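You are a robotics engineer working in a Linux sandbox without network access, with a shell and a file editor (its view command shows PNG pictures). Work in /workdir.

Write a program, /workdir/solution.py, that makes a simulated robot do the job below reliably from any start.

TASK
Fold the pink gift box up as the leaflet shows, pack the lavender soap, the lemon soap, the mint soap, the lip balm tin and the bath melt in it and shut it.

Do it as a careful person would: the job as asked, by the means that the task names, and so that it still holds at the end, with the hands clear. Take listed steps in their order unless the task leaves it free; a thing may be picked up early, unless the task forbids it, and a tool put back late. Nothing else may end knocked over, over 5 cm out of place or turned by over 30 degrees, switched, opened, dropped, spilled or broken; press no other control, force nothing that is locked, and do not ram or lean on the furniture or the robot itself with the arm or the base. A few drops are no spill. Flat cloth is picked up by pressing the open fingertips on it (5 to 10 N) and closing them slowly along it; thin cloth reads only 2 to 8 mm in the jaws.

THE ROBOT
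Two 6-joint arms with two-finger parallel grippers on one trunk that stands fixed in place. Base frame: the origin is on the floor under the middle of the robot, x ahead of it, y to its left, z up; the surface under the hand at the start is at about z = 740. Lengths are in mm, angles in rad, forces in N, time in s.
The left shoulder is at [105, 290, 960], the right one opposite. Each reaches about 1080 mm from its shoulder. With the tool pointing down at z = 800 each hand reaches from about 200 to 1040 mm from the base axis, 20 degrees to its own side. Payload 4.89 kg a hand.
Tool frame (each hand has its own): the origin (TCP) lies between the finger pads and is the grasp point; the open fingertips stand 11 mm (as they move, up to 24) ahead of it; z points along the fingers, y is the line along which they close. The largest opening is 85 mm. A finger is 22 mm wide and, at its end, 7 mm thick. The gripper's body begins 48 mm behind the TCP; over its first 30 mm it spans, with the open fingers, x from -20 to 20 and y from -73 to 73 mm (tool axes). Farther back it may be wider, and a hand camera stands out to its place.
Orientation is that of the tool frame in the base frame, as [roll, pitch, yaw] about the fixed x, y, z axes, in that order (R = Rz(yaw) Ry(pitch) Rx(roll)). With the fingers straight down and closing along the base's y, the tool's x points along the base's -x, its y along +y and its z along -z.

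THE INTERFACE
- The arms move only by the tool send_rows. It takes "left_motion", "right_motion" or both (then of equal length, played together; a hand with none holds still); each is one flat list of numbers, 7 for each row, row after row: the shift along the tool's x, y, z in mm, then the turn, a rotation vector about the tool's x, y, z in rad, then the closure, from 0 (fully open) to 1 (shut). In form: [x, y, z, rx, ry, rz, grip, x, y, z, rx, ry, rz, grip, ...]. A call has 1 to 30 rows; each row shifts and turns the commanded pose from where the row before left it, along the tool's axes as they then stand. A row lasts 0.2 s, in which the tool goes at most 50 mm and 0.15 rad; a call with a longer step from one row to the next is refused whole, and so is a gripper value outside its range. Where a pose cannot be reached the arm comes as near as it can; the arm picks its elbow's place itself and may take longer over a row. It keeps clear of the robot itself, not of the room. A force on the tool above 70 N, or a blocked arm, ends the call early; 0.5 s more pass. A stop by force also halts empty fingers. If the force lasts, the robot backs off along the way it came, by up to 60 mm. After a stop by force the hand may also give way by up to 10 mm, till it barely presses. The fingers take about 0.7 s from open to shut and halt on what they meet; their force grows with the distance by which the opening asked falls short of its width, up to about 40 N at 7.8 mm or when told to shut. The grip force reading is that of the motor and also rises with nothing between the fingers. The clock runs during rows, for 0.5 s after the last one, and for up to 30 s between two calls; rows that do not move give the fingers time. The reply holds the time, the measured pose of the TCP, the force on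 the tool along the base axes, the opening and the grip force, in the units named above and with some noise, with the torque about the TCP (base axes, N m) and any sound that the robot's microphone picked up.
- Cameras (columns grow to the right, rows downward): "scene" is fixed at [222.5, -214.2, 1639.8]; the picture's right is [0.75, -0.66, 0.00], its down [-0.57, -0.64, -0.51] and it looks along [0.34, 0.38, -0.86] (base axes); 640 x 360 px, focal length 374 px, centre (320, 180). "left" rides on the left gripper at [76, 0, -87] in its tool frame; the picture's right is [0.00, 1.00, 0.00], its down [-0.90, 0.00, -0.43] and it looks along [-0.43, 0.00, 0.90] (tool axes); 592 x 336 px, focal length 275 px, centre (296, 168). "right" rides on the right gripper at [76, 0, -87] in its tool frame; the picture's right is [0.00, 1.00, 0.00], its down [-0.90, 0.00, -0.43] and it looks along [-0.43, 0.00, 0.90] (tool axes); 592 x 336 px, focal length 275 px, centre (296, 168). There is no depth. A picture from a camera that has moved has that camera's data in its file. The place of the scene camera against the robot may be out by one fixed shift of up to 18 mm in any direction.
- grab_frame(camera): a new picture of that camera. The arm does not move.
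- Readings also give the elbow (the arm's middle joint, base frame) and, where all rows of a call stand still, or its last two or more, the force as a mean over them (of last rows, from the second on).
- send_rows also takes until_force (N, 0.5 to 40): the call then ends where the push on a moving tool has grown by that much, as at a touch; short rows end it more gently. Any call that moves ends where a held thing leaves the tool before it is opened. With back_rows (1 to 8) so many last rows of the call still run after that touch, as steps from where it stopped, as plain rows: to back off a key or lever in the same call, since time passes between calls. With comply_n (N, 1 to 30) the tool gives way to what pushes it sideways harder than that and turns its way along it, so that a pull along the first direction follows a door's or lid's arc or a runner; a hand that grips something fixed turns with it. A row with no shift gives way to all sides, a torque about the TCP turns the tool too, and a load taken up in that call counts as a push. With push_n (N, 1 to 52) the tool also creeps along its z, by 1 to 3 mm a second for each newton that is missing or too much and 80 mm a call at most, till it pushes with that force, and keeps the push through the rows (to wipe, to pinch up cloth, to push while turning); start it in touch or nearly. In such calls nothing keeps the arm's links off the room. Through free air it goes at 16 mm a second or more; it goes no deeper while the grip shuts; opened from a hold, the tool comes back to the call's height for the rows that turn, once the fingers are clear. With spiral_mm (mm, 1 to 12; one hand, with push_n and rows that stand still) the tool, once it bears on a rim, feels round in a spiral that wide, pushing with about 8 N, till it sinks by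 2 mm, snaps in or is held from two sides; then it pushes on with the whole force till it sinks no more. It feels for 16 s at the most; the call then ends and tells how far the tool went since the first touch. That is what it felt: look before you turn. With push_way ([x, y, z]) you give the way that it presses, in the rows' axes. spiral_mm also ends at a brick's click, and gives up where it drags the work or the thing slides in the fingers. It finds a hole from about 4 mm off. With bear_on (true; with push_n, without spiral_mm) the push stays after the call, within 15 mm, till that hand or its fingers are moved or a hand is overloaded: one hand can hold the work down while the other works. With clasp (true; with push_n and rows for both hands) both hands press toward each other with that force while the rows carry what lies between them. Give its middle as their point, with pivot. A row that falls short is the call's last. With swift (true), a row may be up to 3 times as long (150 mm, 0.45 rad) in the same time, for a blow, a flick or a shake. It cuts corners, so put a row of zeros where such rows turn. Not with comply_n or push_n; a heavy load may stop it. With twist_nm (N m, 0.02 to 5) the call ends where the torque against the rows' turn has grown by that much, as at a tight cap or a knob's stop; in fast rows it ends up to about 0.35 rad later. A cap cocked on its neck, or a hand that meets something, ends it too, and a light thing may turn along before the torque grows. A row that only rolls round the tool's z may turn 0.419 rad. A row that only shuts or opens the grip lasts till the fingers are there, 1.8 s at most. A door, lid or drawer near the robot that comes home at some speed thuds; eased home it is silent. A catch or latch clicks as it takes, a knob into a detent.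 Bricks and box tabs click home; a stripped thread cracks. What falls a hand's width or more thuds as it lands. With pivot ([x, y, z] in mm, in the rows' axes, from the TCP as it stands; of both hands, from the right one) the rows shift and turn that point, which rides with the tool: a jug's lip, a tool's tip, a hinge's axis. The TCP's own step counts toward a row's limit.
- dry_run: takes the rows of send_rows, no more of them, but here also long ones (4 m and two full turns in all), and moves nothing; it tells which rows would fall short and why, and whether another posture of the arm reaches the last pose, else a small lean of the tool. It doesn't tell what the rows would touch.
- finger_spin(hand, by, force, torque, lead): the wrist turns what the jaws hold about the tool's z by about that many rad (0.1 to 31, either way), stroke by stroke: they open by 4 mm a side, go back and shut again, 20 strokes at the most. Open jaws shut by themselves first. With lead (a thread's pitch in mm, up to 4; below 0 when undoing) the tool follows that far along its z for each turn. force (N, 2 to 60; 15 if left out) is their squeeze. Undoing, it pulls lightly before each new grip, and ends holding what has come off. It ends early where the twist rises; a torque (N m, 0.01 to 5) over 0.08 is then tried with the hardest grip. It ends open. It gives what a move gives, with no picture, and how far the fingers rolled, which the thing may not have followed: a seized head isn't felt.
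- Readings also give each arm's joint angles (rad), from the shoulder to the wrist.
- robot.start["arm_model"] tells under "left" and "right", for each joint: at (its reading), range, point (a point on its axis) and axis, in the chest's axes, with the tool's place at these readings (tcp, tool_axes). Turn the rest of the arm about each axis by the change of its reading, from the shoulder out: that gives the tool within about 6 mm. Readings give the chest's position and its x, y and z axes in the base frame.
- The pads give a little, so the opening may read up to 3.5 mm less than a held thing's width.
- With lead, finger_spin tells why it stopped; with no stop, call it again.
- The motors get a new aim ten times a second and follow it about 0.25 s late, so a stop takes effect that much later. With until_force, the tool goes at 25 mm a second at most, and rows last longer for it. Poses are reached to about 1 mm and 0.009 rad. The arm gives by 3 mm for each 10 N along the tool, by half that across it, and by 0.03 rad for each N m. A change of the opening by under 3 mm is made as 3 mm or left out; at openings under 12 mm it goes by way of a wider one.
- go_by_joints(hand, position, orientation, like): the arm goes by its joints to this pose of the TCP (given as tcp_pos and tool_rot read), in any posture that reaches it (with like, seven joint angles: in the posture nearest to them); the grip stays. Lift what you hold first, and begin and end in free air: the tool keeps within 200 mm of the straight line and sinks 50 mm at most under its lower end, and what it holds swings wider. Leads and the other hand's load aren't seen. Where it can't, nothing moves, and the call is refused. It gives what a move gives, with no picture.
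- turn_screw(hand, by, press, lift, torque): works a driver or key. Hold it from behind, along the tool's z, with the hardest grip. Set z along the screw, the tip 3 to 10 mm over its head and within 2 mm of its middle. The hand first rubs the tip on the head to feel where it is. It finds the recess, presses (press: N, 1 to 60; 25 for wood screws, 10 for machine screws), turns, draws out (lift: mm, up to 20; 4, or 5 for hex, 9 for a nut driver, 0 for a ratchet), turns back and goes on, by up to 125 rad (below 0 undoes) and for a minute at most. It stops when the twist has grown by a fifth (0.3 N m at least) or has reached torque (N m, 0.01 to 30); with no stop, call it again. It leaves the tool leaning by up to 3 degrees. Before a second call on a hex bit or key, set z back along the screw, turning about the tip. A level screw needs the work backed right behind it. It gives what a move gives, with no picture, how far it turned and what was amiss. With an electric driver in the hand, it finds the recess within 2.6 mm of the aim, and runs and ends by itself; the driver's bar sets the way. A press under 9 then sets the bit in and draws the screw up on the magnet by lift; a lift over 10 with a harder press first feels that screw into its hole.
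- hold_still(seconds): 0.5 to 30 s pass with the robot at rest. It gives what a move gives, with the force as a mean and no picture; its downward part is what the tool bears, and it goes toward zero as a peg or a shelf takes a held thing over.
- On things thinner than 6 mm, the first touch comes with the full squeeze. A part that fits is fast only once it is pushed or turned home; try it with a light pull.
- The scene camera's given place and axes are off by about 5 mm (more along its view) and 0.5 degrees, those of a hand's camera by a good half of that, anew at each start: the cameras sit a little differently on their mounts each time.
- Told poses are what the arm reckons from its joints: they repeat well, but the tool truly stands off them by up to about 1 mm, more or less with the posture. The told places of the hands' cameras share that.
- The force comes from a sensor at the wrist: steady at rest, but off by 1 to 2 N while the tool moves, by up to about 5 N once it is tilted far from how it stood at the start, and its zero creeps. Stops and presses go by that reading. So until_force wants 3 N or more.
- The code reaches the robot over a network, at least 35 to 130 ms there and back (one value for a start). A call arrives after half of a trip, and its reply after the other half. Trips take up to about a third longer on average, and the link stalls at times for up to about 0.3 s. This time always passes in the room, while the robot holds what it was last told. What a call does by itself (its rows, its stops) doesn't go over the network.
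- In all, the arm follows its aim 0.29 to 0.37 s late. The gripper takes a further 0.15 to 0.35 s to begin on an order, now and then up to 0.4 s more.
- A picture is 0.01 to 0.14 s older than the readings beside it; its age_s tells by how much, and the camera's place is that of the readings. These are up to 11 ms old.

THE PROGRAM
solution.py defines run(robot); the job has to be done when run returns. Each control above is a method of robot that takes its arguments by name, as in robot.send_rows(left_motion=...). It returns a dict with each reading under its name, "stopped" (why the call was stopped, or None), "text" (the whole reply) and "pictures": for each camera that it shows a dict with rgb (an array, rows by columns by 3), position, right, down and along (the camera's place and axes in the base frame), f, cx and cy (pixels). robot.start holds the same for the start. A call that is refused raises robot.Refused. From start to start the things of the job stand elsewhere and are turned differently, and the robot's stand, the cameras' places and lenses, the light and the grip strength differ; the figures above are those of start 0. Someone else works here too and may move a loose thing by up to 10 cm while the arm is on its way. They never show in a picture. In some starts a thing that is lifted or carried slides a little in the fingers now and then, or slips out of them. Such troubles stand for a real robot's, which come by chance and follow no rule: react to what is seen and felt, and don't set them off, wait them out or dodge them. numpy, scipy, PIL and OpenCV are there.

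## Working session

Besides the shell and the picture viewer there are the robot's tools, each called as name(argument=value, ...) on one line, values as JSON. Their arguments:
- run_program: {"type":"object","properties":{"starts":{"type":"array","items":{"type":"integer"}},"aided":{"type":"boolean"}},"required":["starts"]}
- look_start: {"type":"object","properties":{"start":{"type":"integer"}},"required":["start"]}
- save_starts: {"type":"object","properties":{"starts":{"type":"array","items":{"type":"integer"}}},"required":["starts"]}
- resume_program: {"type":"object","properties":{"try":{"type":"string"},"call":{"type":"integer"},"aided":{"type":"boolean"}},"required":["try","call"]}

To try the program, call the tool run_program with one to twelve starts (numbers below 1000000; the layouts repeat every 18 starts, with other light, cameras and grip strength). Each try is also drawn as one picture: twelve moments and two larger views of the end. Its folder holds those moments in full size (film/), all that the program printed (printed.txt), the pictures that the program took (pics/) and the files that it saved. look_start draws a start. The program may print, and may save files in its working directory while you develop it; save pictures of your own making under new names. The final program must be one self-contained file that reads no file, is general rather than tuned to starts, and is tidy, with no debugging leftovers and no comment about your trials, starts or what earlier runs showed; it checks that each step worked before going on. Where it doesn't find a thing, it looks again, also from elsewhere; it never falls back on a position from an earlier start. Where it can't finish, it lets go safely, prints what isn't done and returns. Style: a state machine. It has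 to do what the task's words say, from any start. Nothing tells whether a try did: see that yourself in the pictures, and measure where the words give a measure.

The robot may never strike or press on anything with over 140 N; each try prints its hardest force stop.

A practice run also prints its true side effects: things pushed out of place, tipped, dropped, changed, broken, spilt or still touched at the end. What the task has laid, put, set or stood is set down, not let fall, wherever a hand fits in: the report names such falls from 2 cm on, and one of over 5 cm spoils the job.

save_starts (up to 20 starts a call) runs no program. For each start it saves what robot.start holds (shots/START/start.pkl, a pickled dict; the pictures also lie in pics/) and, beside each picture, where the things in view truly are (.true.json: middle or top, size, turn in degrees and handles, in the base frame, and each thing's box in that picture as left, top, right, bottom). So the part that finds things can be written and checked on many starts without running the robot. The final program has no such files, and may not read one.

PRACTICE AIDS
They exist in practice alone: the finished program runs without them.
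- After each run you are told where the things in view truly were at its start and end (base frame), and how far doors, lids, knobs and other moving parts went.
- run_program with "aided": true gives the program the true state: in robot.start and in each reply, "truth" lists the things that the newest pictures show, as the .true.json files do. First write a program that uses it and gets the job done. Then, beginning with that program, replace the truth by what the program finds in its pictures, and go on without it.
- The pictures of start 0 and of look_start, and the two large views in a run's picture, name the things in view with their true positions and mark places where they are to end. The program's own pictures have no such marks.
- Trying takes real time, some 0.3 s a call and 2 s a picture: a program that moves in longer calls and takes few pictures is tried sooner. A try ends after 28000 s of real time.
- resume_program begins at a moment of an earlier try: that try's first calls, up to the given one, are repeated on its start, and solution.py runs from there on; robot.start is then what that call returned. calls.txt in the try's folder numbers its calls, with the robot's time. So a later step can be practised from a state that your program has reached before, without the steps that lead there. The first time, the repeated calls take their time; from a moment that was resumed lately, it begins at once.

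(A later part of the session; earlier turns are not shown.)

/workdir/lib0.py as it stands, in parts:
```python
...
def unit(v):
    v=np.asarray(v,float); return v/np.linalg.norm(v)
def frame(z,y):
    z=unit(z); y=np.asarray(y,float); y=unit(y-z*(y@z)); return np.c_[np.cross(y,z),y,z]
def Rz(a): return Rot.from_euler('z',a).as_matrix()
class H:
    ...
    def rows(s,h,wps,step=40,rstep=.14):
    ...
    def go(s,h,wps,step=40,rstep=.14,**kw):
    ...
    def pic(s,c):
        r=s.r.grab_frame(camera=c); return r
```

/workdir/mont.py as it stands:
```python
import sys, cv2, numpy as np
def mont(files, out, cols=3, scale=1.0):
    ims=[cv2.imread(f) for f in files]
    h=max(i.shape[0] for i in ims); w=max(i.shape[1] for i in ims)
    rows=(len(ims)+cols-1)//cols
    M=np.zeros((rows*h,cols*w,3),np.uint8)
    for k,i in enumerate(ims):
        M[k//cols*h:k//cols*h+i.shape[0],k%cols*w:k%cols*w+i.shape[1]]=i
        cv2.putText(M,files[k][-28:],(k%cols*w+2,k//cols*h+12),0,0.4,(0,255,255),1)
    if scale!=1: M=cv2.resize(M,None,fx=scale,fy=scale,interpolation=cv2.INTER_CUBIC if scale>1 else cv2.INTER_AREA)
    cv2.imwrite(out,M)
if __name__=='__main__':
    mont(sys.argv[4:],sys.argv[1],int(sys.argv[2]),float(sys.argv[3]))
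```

View /workdir/v/a.png

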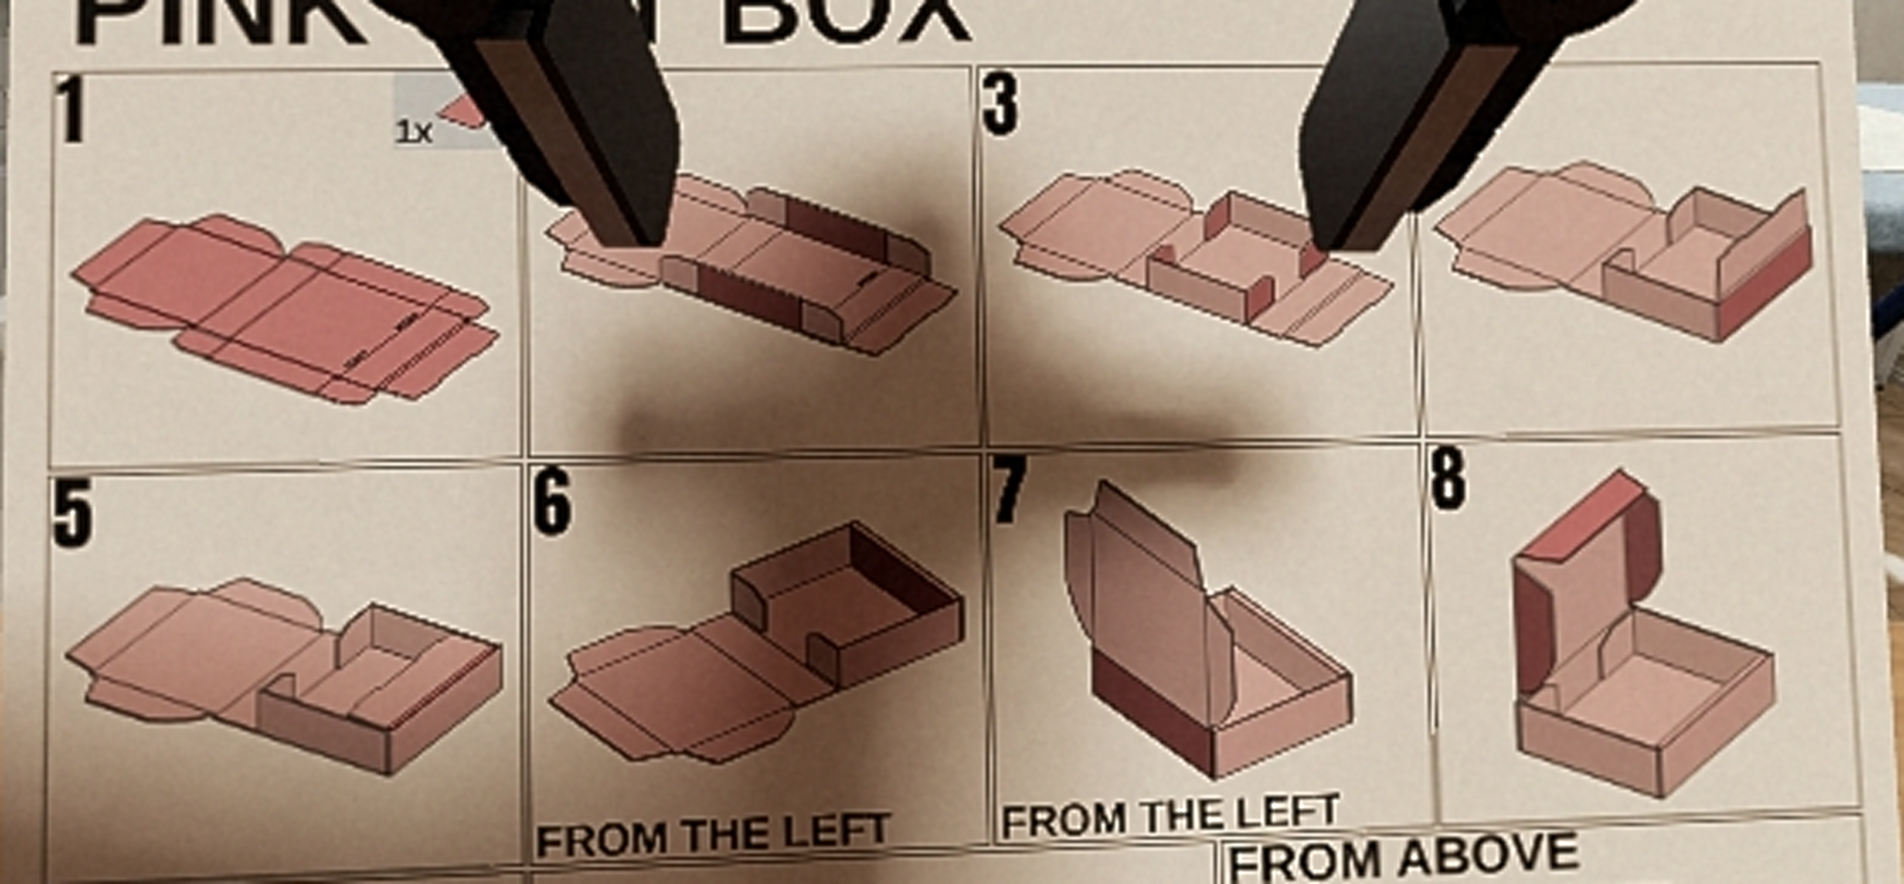

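```bash
cd /workdir; cat >> lib0.py <<'E'
CT=Rot.from_matrix(np.c_[[0,1,0],[-.9039,0,-.4277],[-.4277,0,.9039]]).as_matrix()
def look(cam,along,right):
    along=unit(along); right=np.asarray(right,float); right=unit(right-along*(right@along)); down=np.cross(along,right)
    R=np.c_[right,down,along]@CT.T
    return np.asarray(cam)-R@np.array([76,0,-87.]),R
def truth(r):
    return {t['name'].replace('pink gift box ',''):t for t in r['truth']}
E
cat lib0.py > solution.py; cat >> solution.py <<'E'
def run(robot):
    h=H(robot)
    T=truth(robot.start); print(T['pink gift box'])
    c=np.array(T['pink gift box']['centre']); B=Rz(np.radians(T['pink gift box']['yaw']))
    for v,z,u in [(60,400,0),(-110,190,-60),(-110,190,60),(20,190,70),(20,190,-70),(200,190,-60),(200,190,60),(260,190,0)]:
        p,R=look(c+B@[u,v,z],(0,0,-1),-B[:,0])
        h.go('left',[(p,R)])
        r=h.pic('left')
        print([ (k,v.get('centre'),v.get('pivot')) for k,v in truth(r).items()])
    # gripper portraits
    Rd=frame((0,0,-1),(1,0,0))
    h.go('left',[((520,150,950),Rd)])
    p,R=look((520,-120,1000),(0,1,0),(-1,0,0))
    print(robot.dry_run(right_motion=[float(x) for r in h.rows('right',[(p,R)],1000,3)[0] for x in r])['text'])
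    h.go('right',[(p,R)])
    for g in (0,.5,.8,1):
        h.go('left',[((520,150,950),Rd,g)]); h.pic('right')
    Rd=frame((0,0,-1),(0,1,0))
    h.go('left',[((520,150,950),Rd,1)]); h.pic('right');h.pic('scene');h.pic('left')
E
```

```text
(no output)
```

run_program(starts=[3], aided=true)

```text
start 3: the program ran to its end; ended at 32 s after 31 calls; force stops 0; side effects: none; picture: runs/003_start3/film.png
truly, at the start (base frame, mm): pink gift box middle [440.0, 228.0, 741.0], turned -44.0 degrees; lavender soap middle [401.0, -225.0, 753.0], turned -14.0 degrees; pink gift box inside top [441.0, 229.0, 743.0], turned -44.0 degrees; lemon soap middle [481.0, -245.0, 753.0], turned -14.0 degrees; mint soap middle [416.0, -163.0, 753.0], turned -14.0 degrees; lip balm tin middle [497.0, -181.0, 753.0], turned -14.0 degrees; bath melt middle [470.0, -110.0, 753.0], turned -14.0 degrees; yellow towel middle [574.0, -474.0, 765.0], its own corners [[614.0, -414.0, 747.0], [674.0, -547.0, 757.0], [571.0, -516.0, 813.0], [490.0, -414.0, 747.0]], 30% lying open; small towel tub middle [600.0, -475.0, 762.0], turned -90.0 degrees; pink gift box right side middle [524.0, 148.0, 741.0], turned to 0.0 degrees (shut 90.0, open 0.0); pink gift box right back ear middle [593.0, 221.0, 741.0], turned to 0.0 degrees (shut 90.0, open 0.0); pink gift box right front ear middle [453.0, 74.0, 741.0], turned to -0.0 degrees (shut 90.0, open 0.0); pink gift box right lid wing middle [654.0, 299.0, 741.0], turned to 0.0 degrees (shut 90.0, open 0.0); pink gift box back wall middle [510.0, 301.0, 741.0], turned to -0.0 degrees (shut 90.0, open 0.0); gift box leaflet middle [880.0, 200.0, 873.0], turned -87.0 degrees; pink gift box front wall middle [371.0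, 155.0, 741.0], turned to -0.0 degrees (shut 90.0, open 0.0)
truly, at the end (base frame, mm): pink gift box middle [440.0, 228.0, 741.0], turned -44.0 degrees; lavender soap middle [401.0, -225.0, 753.0], turned -14.0 degrees; pink gift box inside top [441.0, 229.0, 743.0], turned -44.0 degrees; lemon soap middle [481.0, -245.0, 753.0], turned -14.0 degrees; mint soap middle [416.0, -163.0, 753.0], turned -14.0 degrees; lip balm tin middle [497.0, -181.0, 753.0], turned -14.0 degrees; bath melt middle [470.0, -110.0, 753.0], turned -14.0 degrees; pink gift box right side middle [524.0, 148.0, 741.0], turned to 0.0 degrees (shut 90.0, open 0.0); pink gift box right back ear middle [593.0, 221.0, 741.0], turned to 0.0 degrees (shut 90.0, open 0.0); pink gift box right front ear middle [453.0, 74.0, 741.0], turned to -0.0 degrees (shut 90.0, open 0.0); pink gift box front wall middle [371.0, 155.0, 741.0], turned to -0.0 degrees (shut 90.0, open 0.0); pink gift box back wall middle [510.0, 301.0, 741.0], turned to -0.0 degrees (shut 90.0, open 0.0); pink gift box wall top middle [352.0, 135.0, 741.0], turned to -0.0 degrees (shut 90.0, open 0.0); pink gift box inner wall middle [333.0, 115.0, 741.0], turned to 0.0 degrees (shut 90.0, open 0.0); pink gift box right lid wing middle [654.0, 299.0, 741.0], turned to 0.0 degrees (shut 90.0, open 0.0); pink gift box lid middle [575.0, 370.0, 741.0], turned to 0.0 degrees (shut 90.0, open 0.0)
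truly, parts that move: pink gift box right side turns from 90 (shut) to 0 (open) degrees: 0 at the start, 0 to 0 on the way, 0 at the end; pink gift box right back ear turns from 90 (shut) to 0 (open) degrees: 0 at the start, 0 to 0 on the way, 0 at the end; pink gift box right front ear turns from 90 (shut) to 0 (open) degrees: -0 at the start, -0 to -0 on the way, -0 at the end; pink gift box right lid wing turns from 90 (shut) to 0 (open) degrees: 0 at the start, 0 to 0 on the way, 0 at the end; pink gift box back wall turns from 90 (shut) to 0 (open) degrees: -0 at the start, -0 to -0 on the way, -0 at the end; pink gift box front wall turns from 90 (shut) to 0 (open) degrees: -0 at the start, -0 to -0 on the way, -0 at the end; pink gift box lid turns from 90 (shut) to 0 (open) degrees: 0 at the start, 0 to 0 on the way, 0 at the end; pink gift box left back ear turns from 90 (shut) to 0 (open) degrees: 0 at the start, 0 to 0 on the way, 0 at the end
 352.8 820.4] err [ 0.  -0.   0.5] rerr 0.006 F [0.1, 0.7, 0.2] w 85.1
[('pink gift box', [440.0, 228.0, 741.0], None), ('lavender soap', [401.0, -225.0, 753.0], None), ('inside', None, None), ('lemon soap', [481.0, -245.0, 753.0], None), ('mint soap', [416.0, -163.0, 753.0], None), ('lip balm tin', [497.0, -181.0, 753.0], None), ('bath melt', [470.0, -110.0, 753.0], None), ('right lid wing', [654.0, 299.0, 741.0], [638.0, 310.0, 741.0]), ('lid', [575.0, 370.0, 741.0], [526.0, 318.0, 741.0]), ('lid flap', [638.0, 436.0, 741.0], [625.0, 421.0, 741.0]), ('right back ear', [593.0, 221.0, 741.0], [575.0, 200.0, 741.0]), ('back wall', [510.0, 301.0, 741.0], [493.0, 283.0, 741.0]), ('left lid wing', [501.0, 445.0, 741.0], [512.0, 430.0, 741.0]), ('left back ear', [426.0, 380.0, 741.0], [406.0, 361.0, 741.0]), ('right side',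 [524.0, 148.0, 741.0], [506.0, 165.0, 741.0]), ('yellow towel', [574.0, -474.0, 765.0], None)]
left t 14.2 p [642.7 437.8 820.3] err [0.2 0.1 0.4] rerr 0.004 F [0.2, 0.5, 0.4] w 85.1
[('pink gift box', [440.0, 228.0, 741.0], None), ('lavender soap', [401.0, -225.0, 753.0], None), ('inside', None, None), ('lemon soap', [481.0, -245.0, 753.0], None), ('mint soap', [416.0, -163.0, 753.0], None), ('lip balm tin', [497.0, -181.0, 753.0], None), ('bath melt', [470.0, -110.0, 753.0], None), ('lid flap', [638.0, 436.0, 741.0], [625.0, 421.0, 741.0]), ('lid', [575.0, 370.0, 741.0], [526.0, 318.0, 741.0]), ('right lid wing', [654.0, 299.0, 741.0], [638.0, 310.0, 741.0]), ('left lid wing', [501.0, 445.0, 741.0], [512.0, 430.0, 741.0]), ('back wall', [510.0, 301.0, 741.0], [493.0, 283.0, 741.0]), ('right back ear', [593.0, 221.0, 741.0], [575.0, 200.0, 741.0]), ('left back ear', [426.0, 380.0, 741.0], [406.0, 361.0, 741.0]), ('yellow towel', [574.0, -474.0, 765.0], None), ('small towel tub', [600.0, -475.0, 762.0], None)]
left t 18.6 p [520.3 150.1 950.9] err [0.3 0.1 0.9] rerr 0.004 F [0.0, 0.0, 0.1] w 85.1
every row is in reach
right t 22.3 p [ 519.6   -8.5 1032.1] err [-0.4  0.4  0.6] rerr 0.005 F [1.2, 2.6, 0.2] w 85.1
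left t 23.2 p [520.2 150.1 950.8] err [0.2 0.1 0.8] rerr 0.005 F [0.6, 0.0, 0.3] w 85.1
left t 24.9 p [520.2 150.1 950.9] err [0.2 0.1 0.9] rerr 0.005 F [0.6, 0.3, 0.1] w 42.5
left t 26.5 p [520.2 150.1 950.9] err [0.2 0.1 0.9] rerr 0.005 F [0.5, 0.1, 0.4] w 17.8
left t 28.0 p [520.2 150.  950.9] err [0.2 0.  0.9] rerr 0.005 F [0.4, 0.2, 0.2] w 0.0
left t 31.4 p [520.2 150.1 950.9] err [0.2 0.1 0.9] rerr 0.002 F [0.4, 0.4, -0.4] w 0.0
```

```bash
cd /workdir; ls runs/003_start3/pics/*.png; python3 mont.py v/a.png 3 1.0 $(ls runs/003_start3/pics/*.png | tail -n +4); cat runs/003_start3/printed.txt | grep -E '^(left|right|STOP)'
```

```text
runs/003_start3/pics/000_left.png
runs/003_start3/pics/000_right.png
runs/003_start3/pics/000_scene.png
runs/003_start3/pics/002_left.png
runs/003_start3/pics/004_left.png
runs/003_start3/pics/007_left.png
runs/003_start3/pics/009_left.png
runs/003_start3/pics/011_left.png
runs/003_start3/pics/014_left.png
runs/003_start3/pics/016_left.png
runs/003_start3/pics/018_left.png
runs/003_start3/pics/024_right.png
runs/003_start3/pics/027_right.png
runs/003_start3/pics/029_right.png
runs/003_start3/pics/031_right.png
runs/003_start3/pics/034_right.png
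runs/003_start3/pics/035_scene.png
runs/003_start3/pics/036_left.png
left t 2.2 p [ 503.7  293.6 1030. ] err [ 0.1 -0.2  0.1] rerr 0.006 F [0.4, 0.5, 0.8] w 85.1
left t 4.4 p [342.  213.4 820.3] err [-0.3  0.2  0.4] rerr 0.005 F [0.3, 1.0, 0.7] w 85.1
left t 5.9 p [428.4 129.8 820.2] err [-0.2 -0.   0.3] rerr 0.006 F [0.1, 0.7, 0.5] w 85.1
left t 7.5 p [526.  216.9 820. ] err [-0.1  0.5  0.1] rerr 0.004 F [0.0, 0.6, 0.3] w 85.1
left t 9.2 p [425.5 313.7 819.9] err [0.1 0.  0. ] rerr 0.006 F [0.4, 0.3, 0.6] w 85.1
left t 11.0 p [557.5 436.5 820.4] err [-0.1  0.3  0.5] rerr 0.004 F [0.3, 0.6, 0.3] w 85.1
left t 12.7 p [644.  352.8 820.4] err [ 0.  -0.   0.5] rerr 0.006 F [0.1, 0.7, 0.2] w 85.1
left t 14.2 p [642.7 437.8 820.3] err [0.2 0.1 0.4] rerr 0.004 F [0.2, 0.5, 0.4] w 85.1
left t 18.6 p [520.3 150.1 950.9] err [0.3 0.1 0.9] rerr 0.004 F [0.0, 0.0, 0.1] w 85.1
right t 22.3 p [ 519.6   -8.5 1032.1] err [-0.4  0.4  0.6] rerr 0.005 F [1.2, 2.6, 0.2] w 85.1
left t 23.2 p [520.2 150.1 950.8] err [0.2 0.1 0.8] rerr 0.005 F [0.6, 0.0, 0.3] w 85.1
left t 24.9 p [520.2 150.1 950.9] err [0.2 0.1 0.9] rerr 0.005 F [0.6, 0.3, 0.1] w 42.5
left t 26.5 p [520.2 150.1 950.9] err [0.2 0.1 0.9] rerr 0.005 F [0.5, 0.1, 0.4] w 17.8
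left t 28.0 p [520.2 150.  950.9] err [0.2 0.  0.9] rerr 0.005 F [0.4, 0.2, 0.2] w 0.0
left t 31.4 p [520.2 150.1 950.9] err [0.2 0.1 0.9] rerr 0.002 F [0.4, 0.4, -0.4] w 0.0
```

View /workdir/v/a.png

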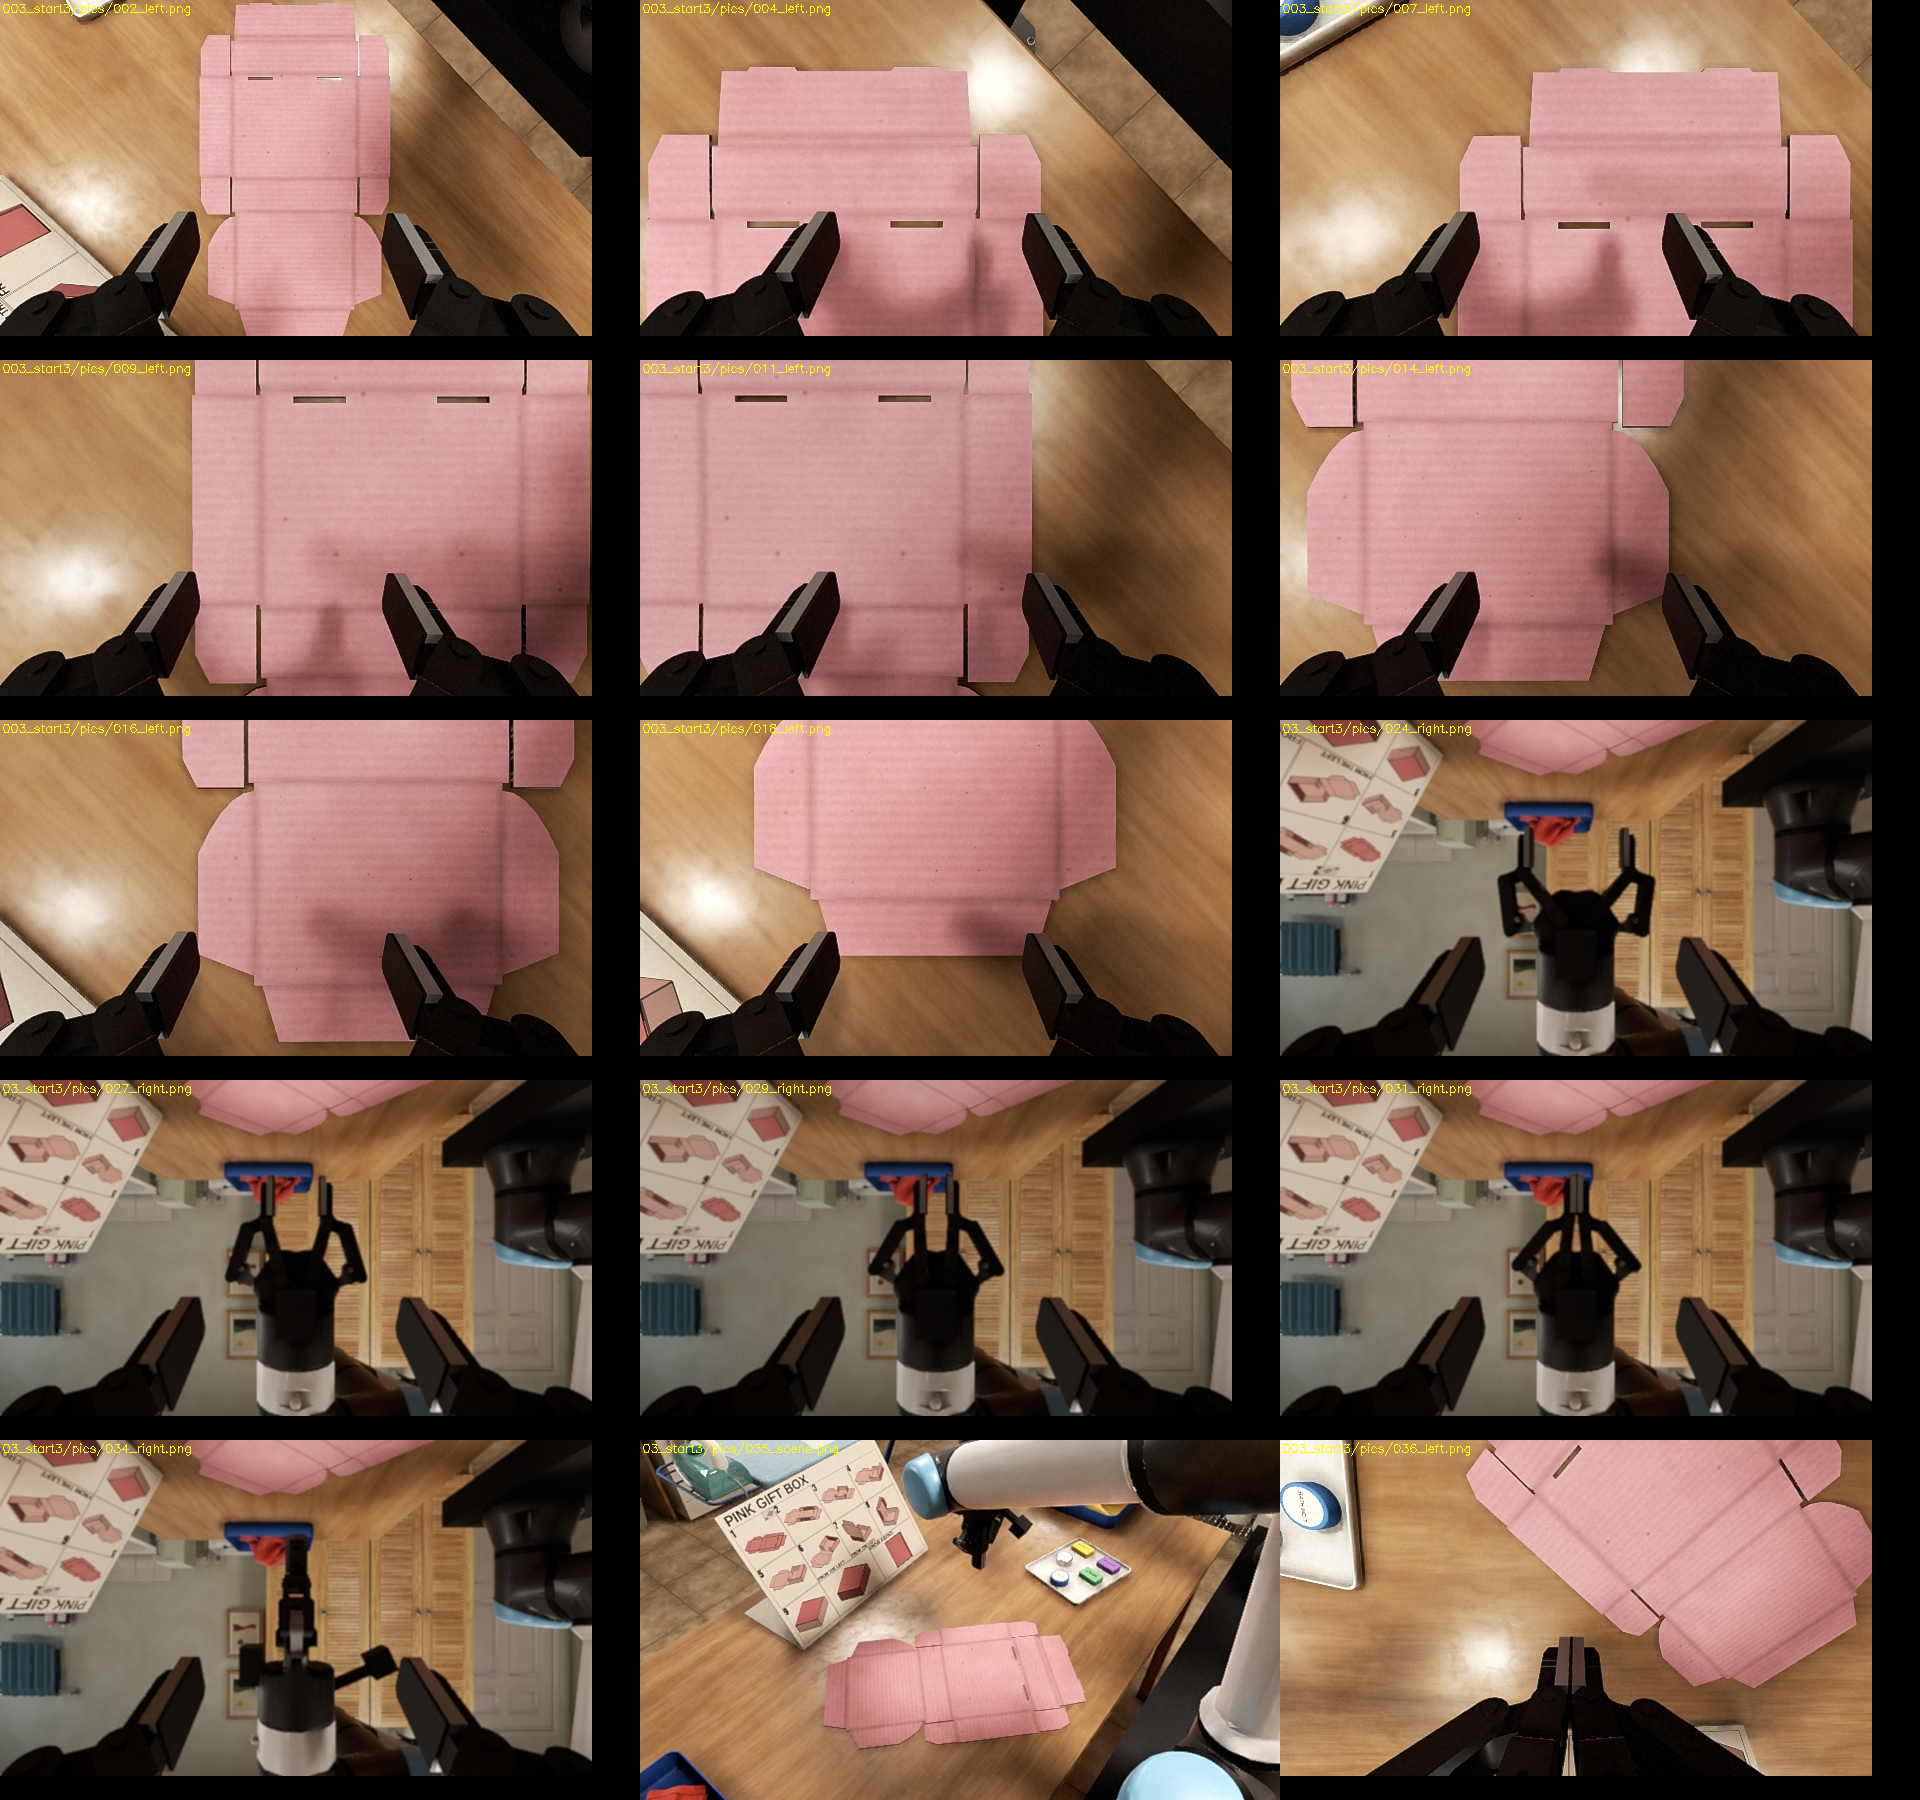

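```bash
cd /workdir; cat > vis.py <<'E'
import json,cv2,numpy as np
def load(f):
    d=json.load(open(f[:-4]+'.json')); d={k:np.array(v) for k,v in d.items()}; d['rgb']=cv2.imread(f)[:,:,::-1].copy(); return d
def proj(c,P):
    D=P-c['position']; z=D@c['along']
    return np.stack([c['cx']+c['f']*(D@c['right'])/z,c['cy']+c['f']*(D@c['down'])/z],-1)
def rect(c,o,eu,ev,ur,vr,s):
    u=np.arange(ur[0],ur[1],1/s); v=np.arange(vr[1],vr[0],-1/s)
    P=o+u[None,:,None]*eu+v[:,None,None]*ev
    q=(proj(c,P)-.5).astype(np.float32)
    return cv2.remap(c['rgb'],q[...,0],q[...,1],cv2.INTER_CUBIC)
def grid(im,ur,vr,s,st=10):
    im=im.copy(); o=im.copy()
    for u in range(int(np.ceil(ur[0]/st))*st,int(ur[1]),st):
        x=int((u-ur[0])*s); cv2.line(o,(x,0),(x,9999),(0,0,255) if u%50 else (0,255,0),1)
    for v in range(int(np.ceil(vr[0]/st))*st,int(vr[1]),st):
        y=int((vr[1]-v)*s); cv2.line(o,(0,y),(9999,y),(0,0,255) if v%50 else (0,255,0),1)
    im=cv2.addWeighted(im,.75,o,.25,0)
    for u in range(int(np.ceil(ur[0]/st))*st,int(ur[1]),st):
        if u%20==0: cv2.putText(im,str(u),(int((u-ur[0])*s)-10,12),0,.4,(255,255,0),1)
    for v in range(int(np.ceil(vr[0]/st))*st,int(vr[1]),st):
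        if v%20==0: cv2.putText(im,str(v),(0,int((vr[1]-v)*s)+4),0,.4,(255,255,0),1)
    return im
def save(f,im): cv2.imwrite(f,im[:,:,::-1])
E
python3 - <<'E'
from vis import *
a=np.radians(-44); eu=np.array([np.cos(a),np.sin(a),0]); ev=np.array([-np.sin(a),np.cos(a),0]); o=np.array([440,228,743.])
D='runs/003_start3/pics/'
s=5;ur=(-160,160)
ims=[]
for f,vr in [('018_left',(235,315)),('016_left',(105,235)),('011_left',(-60,105)),('007_left',(-195,-60))]:
    ims.append(rect(load(D+f+'.png'),o,eu,ev,ur,vr,s))
im=np.vstack(ims); im=grid(im,ur,(-195,315),s)
save('v/a.png',im[:1300]); save('v/b.png',im[1250:])
# gripper
ims=[]
for f in ['024','027','029','031','034']:
    c=load(D+f+'_right.png'); c['rgb']=(255*(c['rgb']/255.)**.5).astype(np.uint8)
    ur=(-80,80) if f!='034' else (-110,60)
    ims.append(grid(rect(c,np.array([520.2,150.1,950.9]),np.array([1.,0,0]),np.array([0,0,1.]),ur,(-40,170),4),ur,(-40,170),4))
save('v/c.png',np.vstack([np.hstack(ims[:3]),np.hstack([ims[3],ims[4],ims[0][:,:600]*0])]))
E
```

```text
(no output)
```

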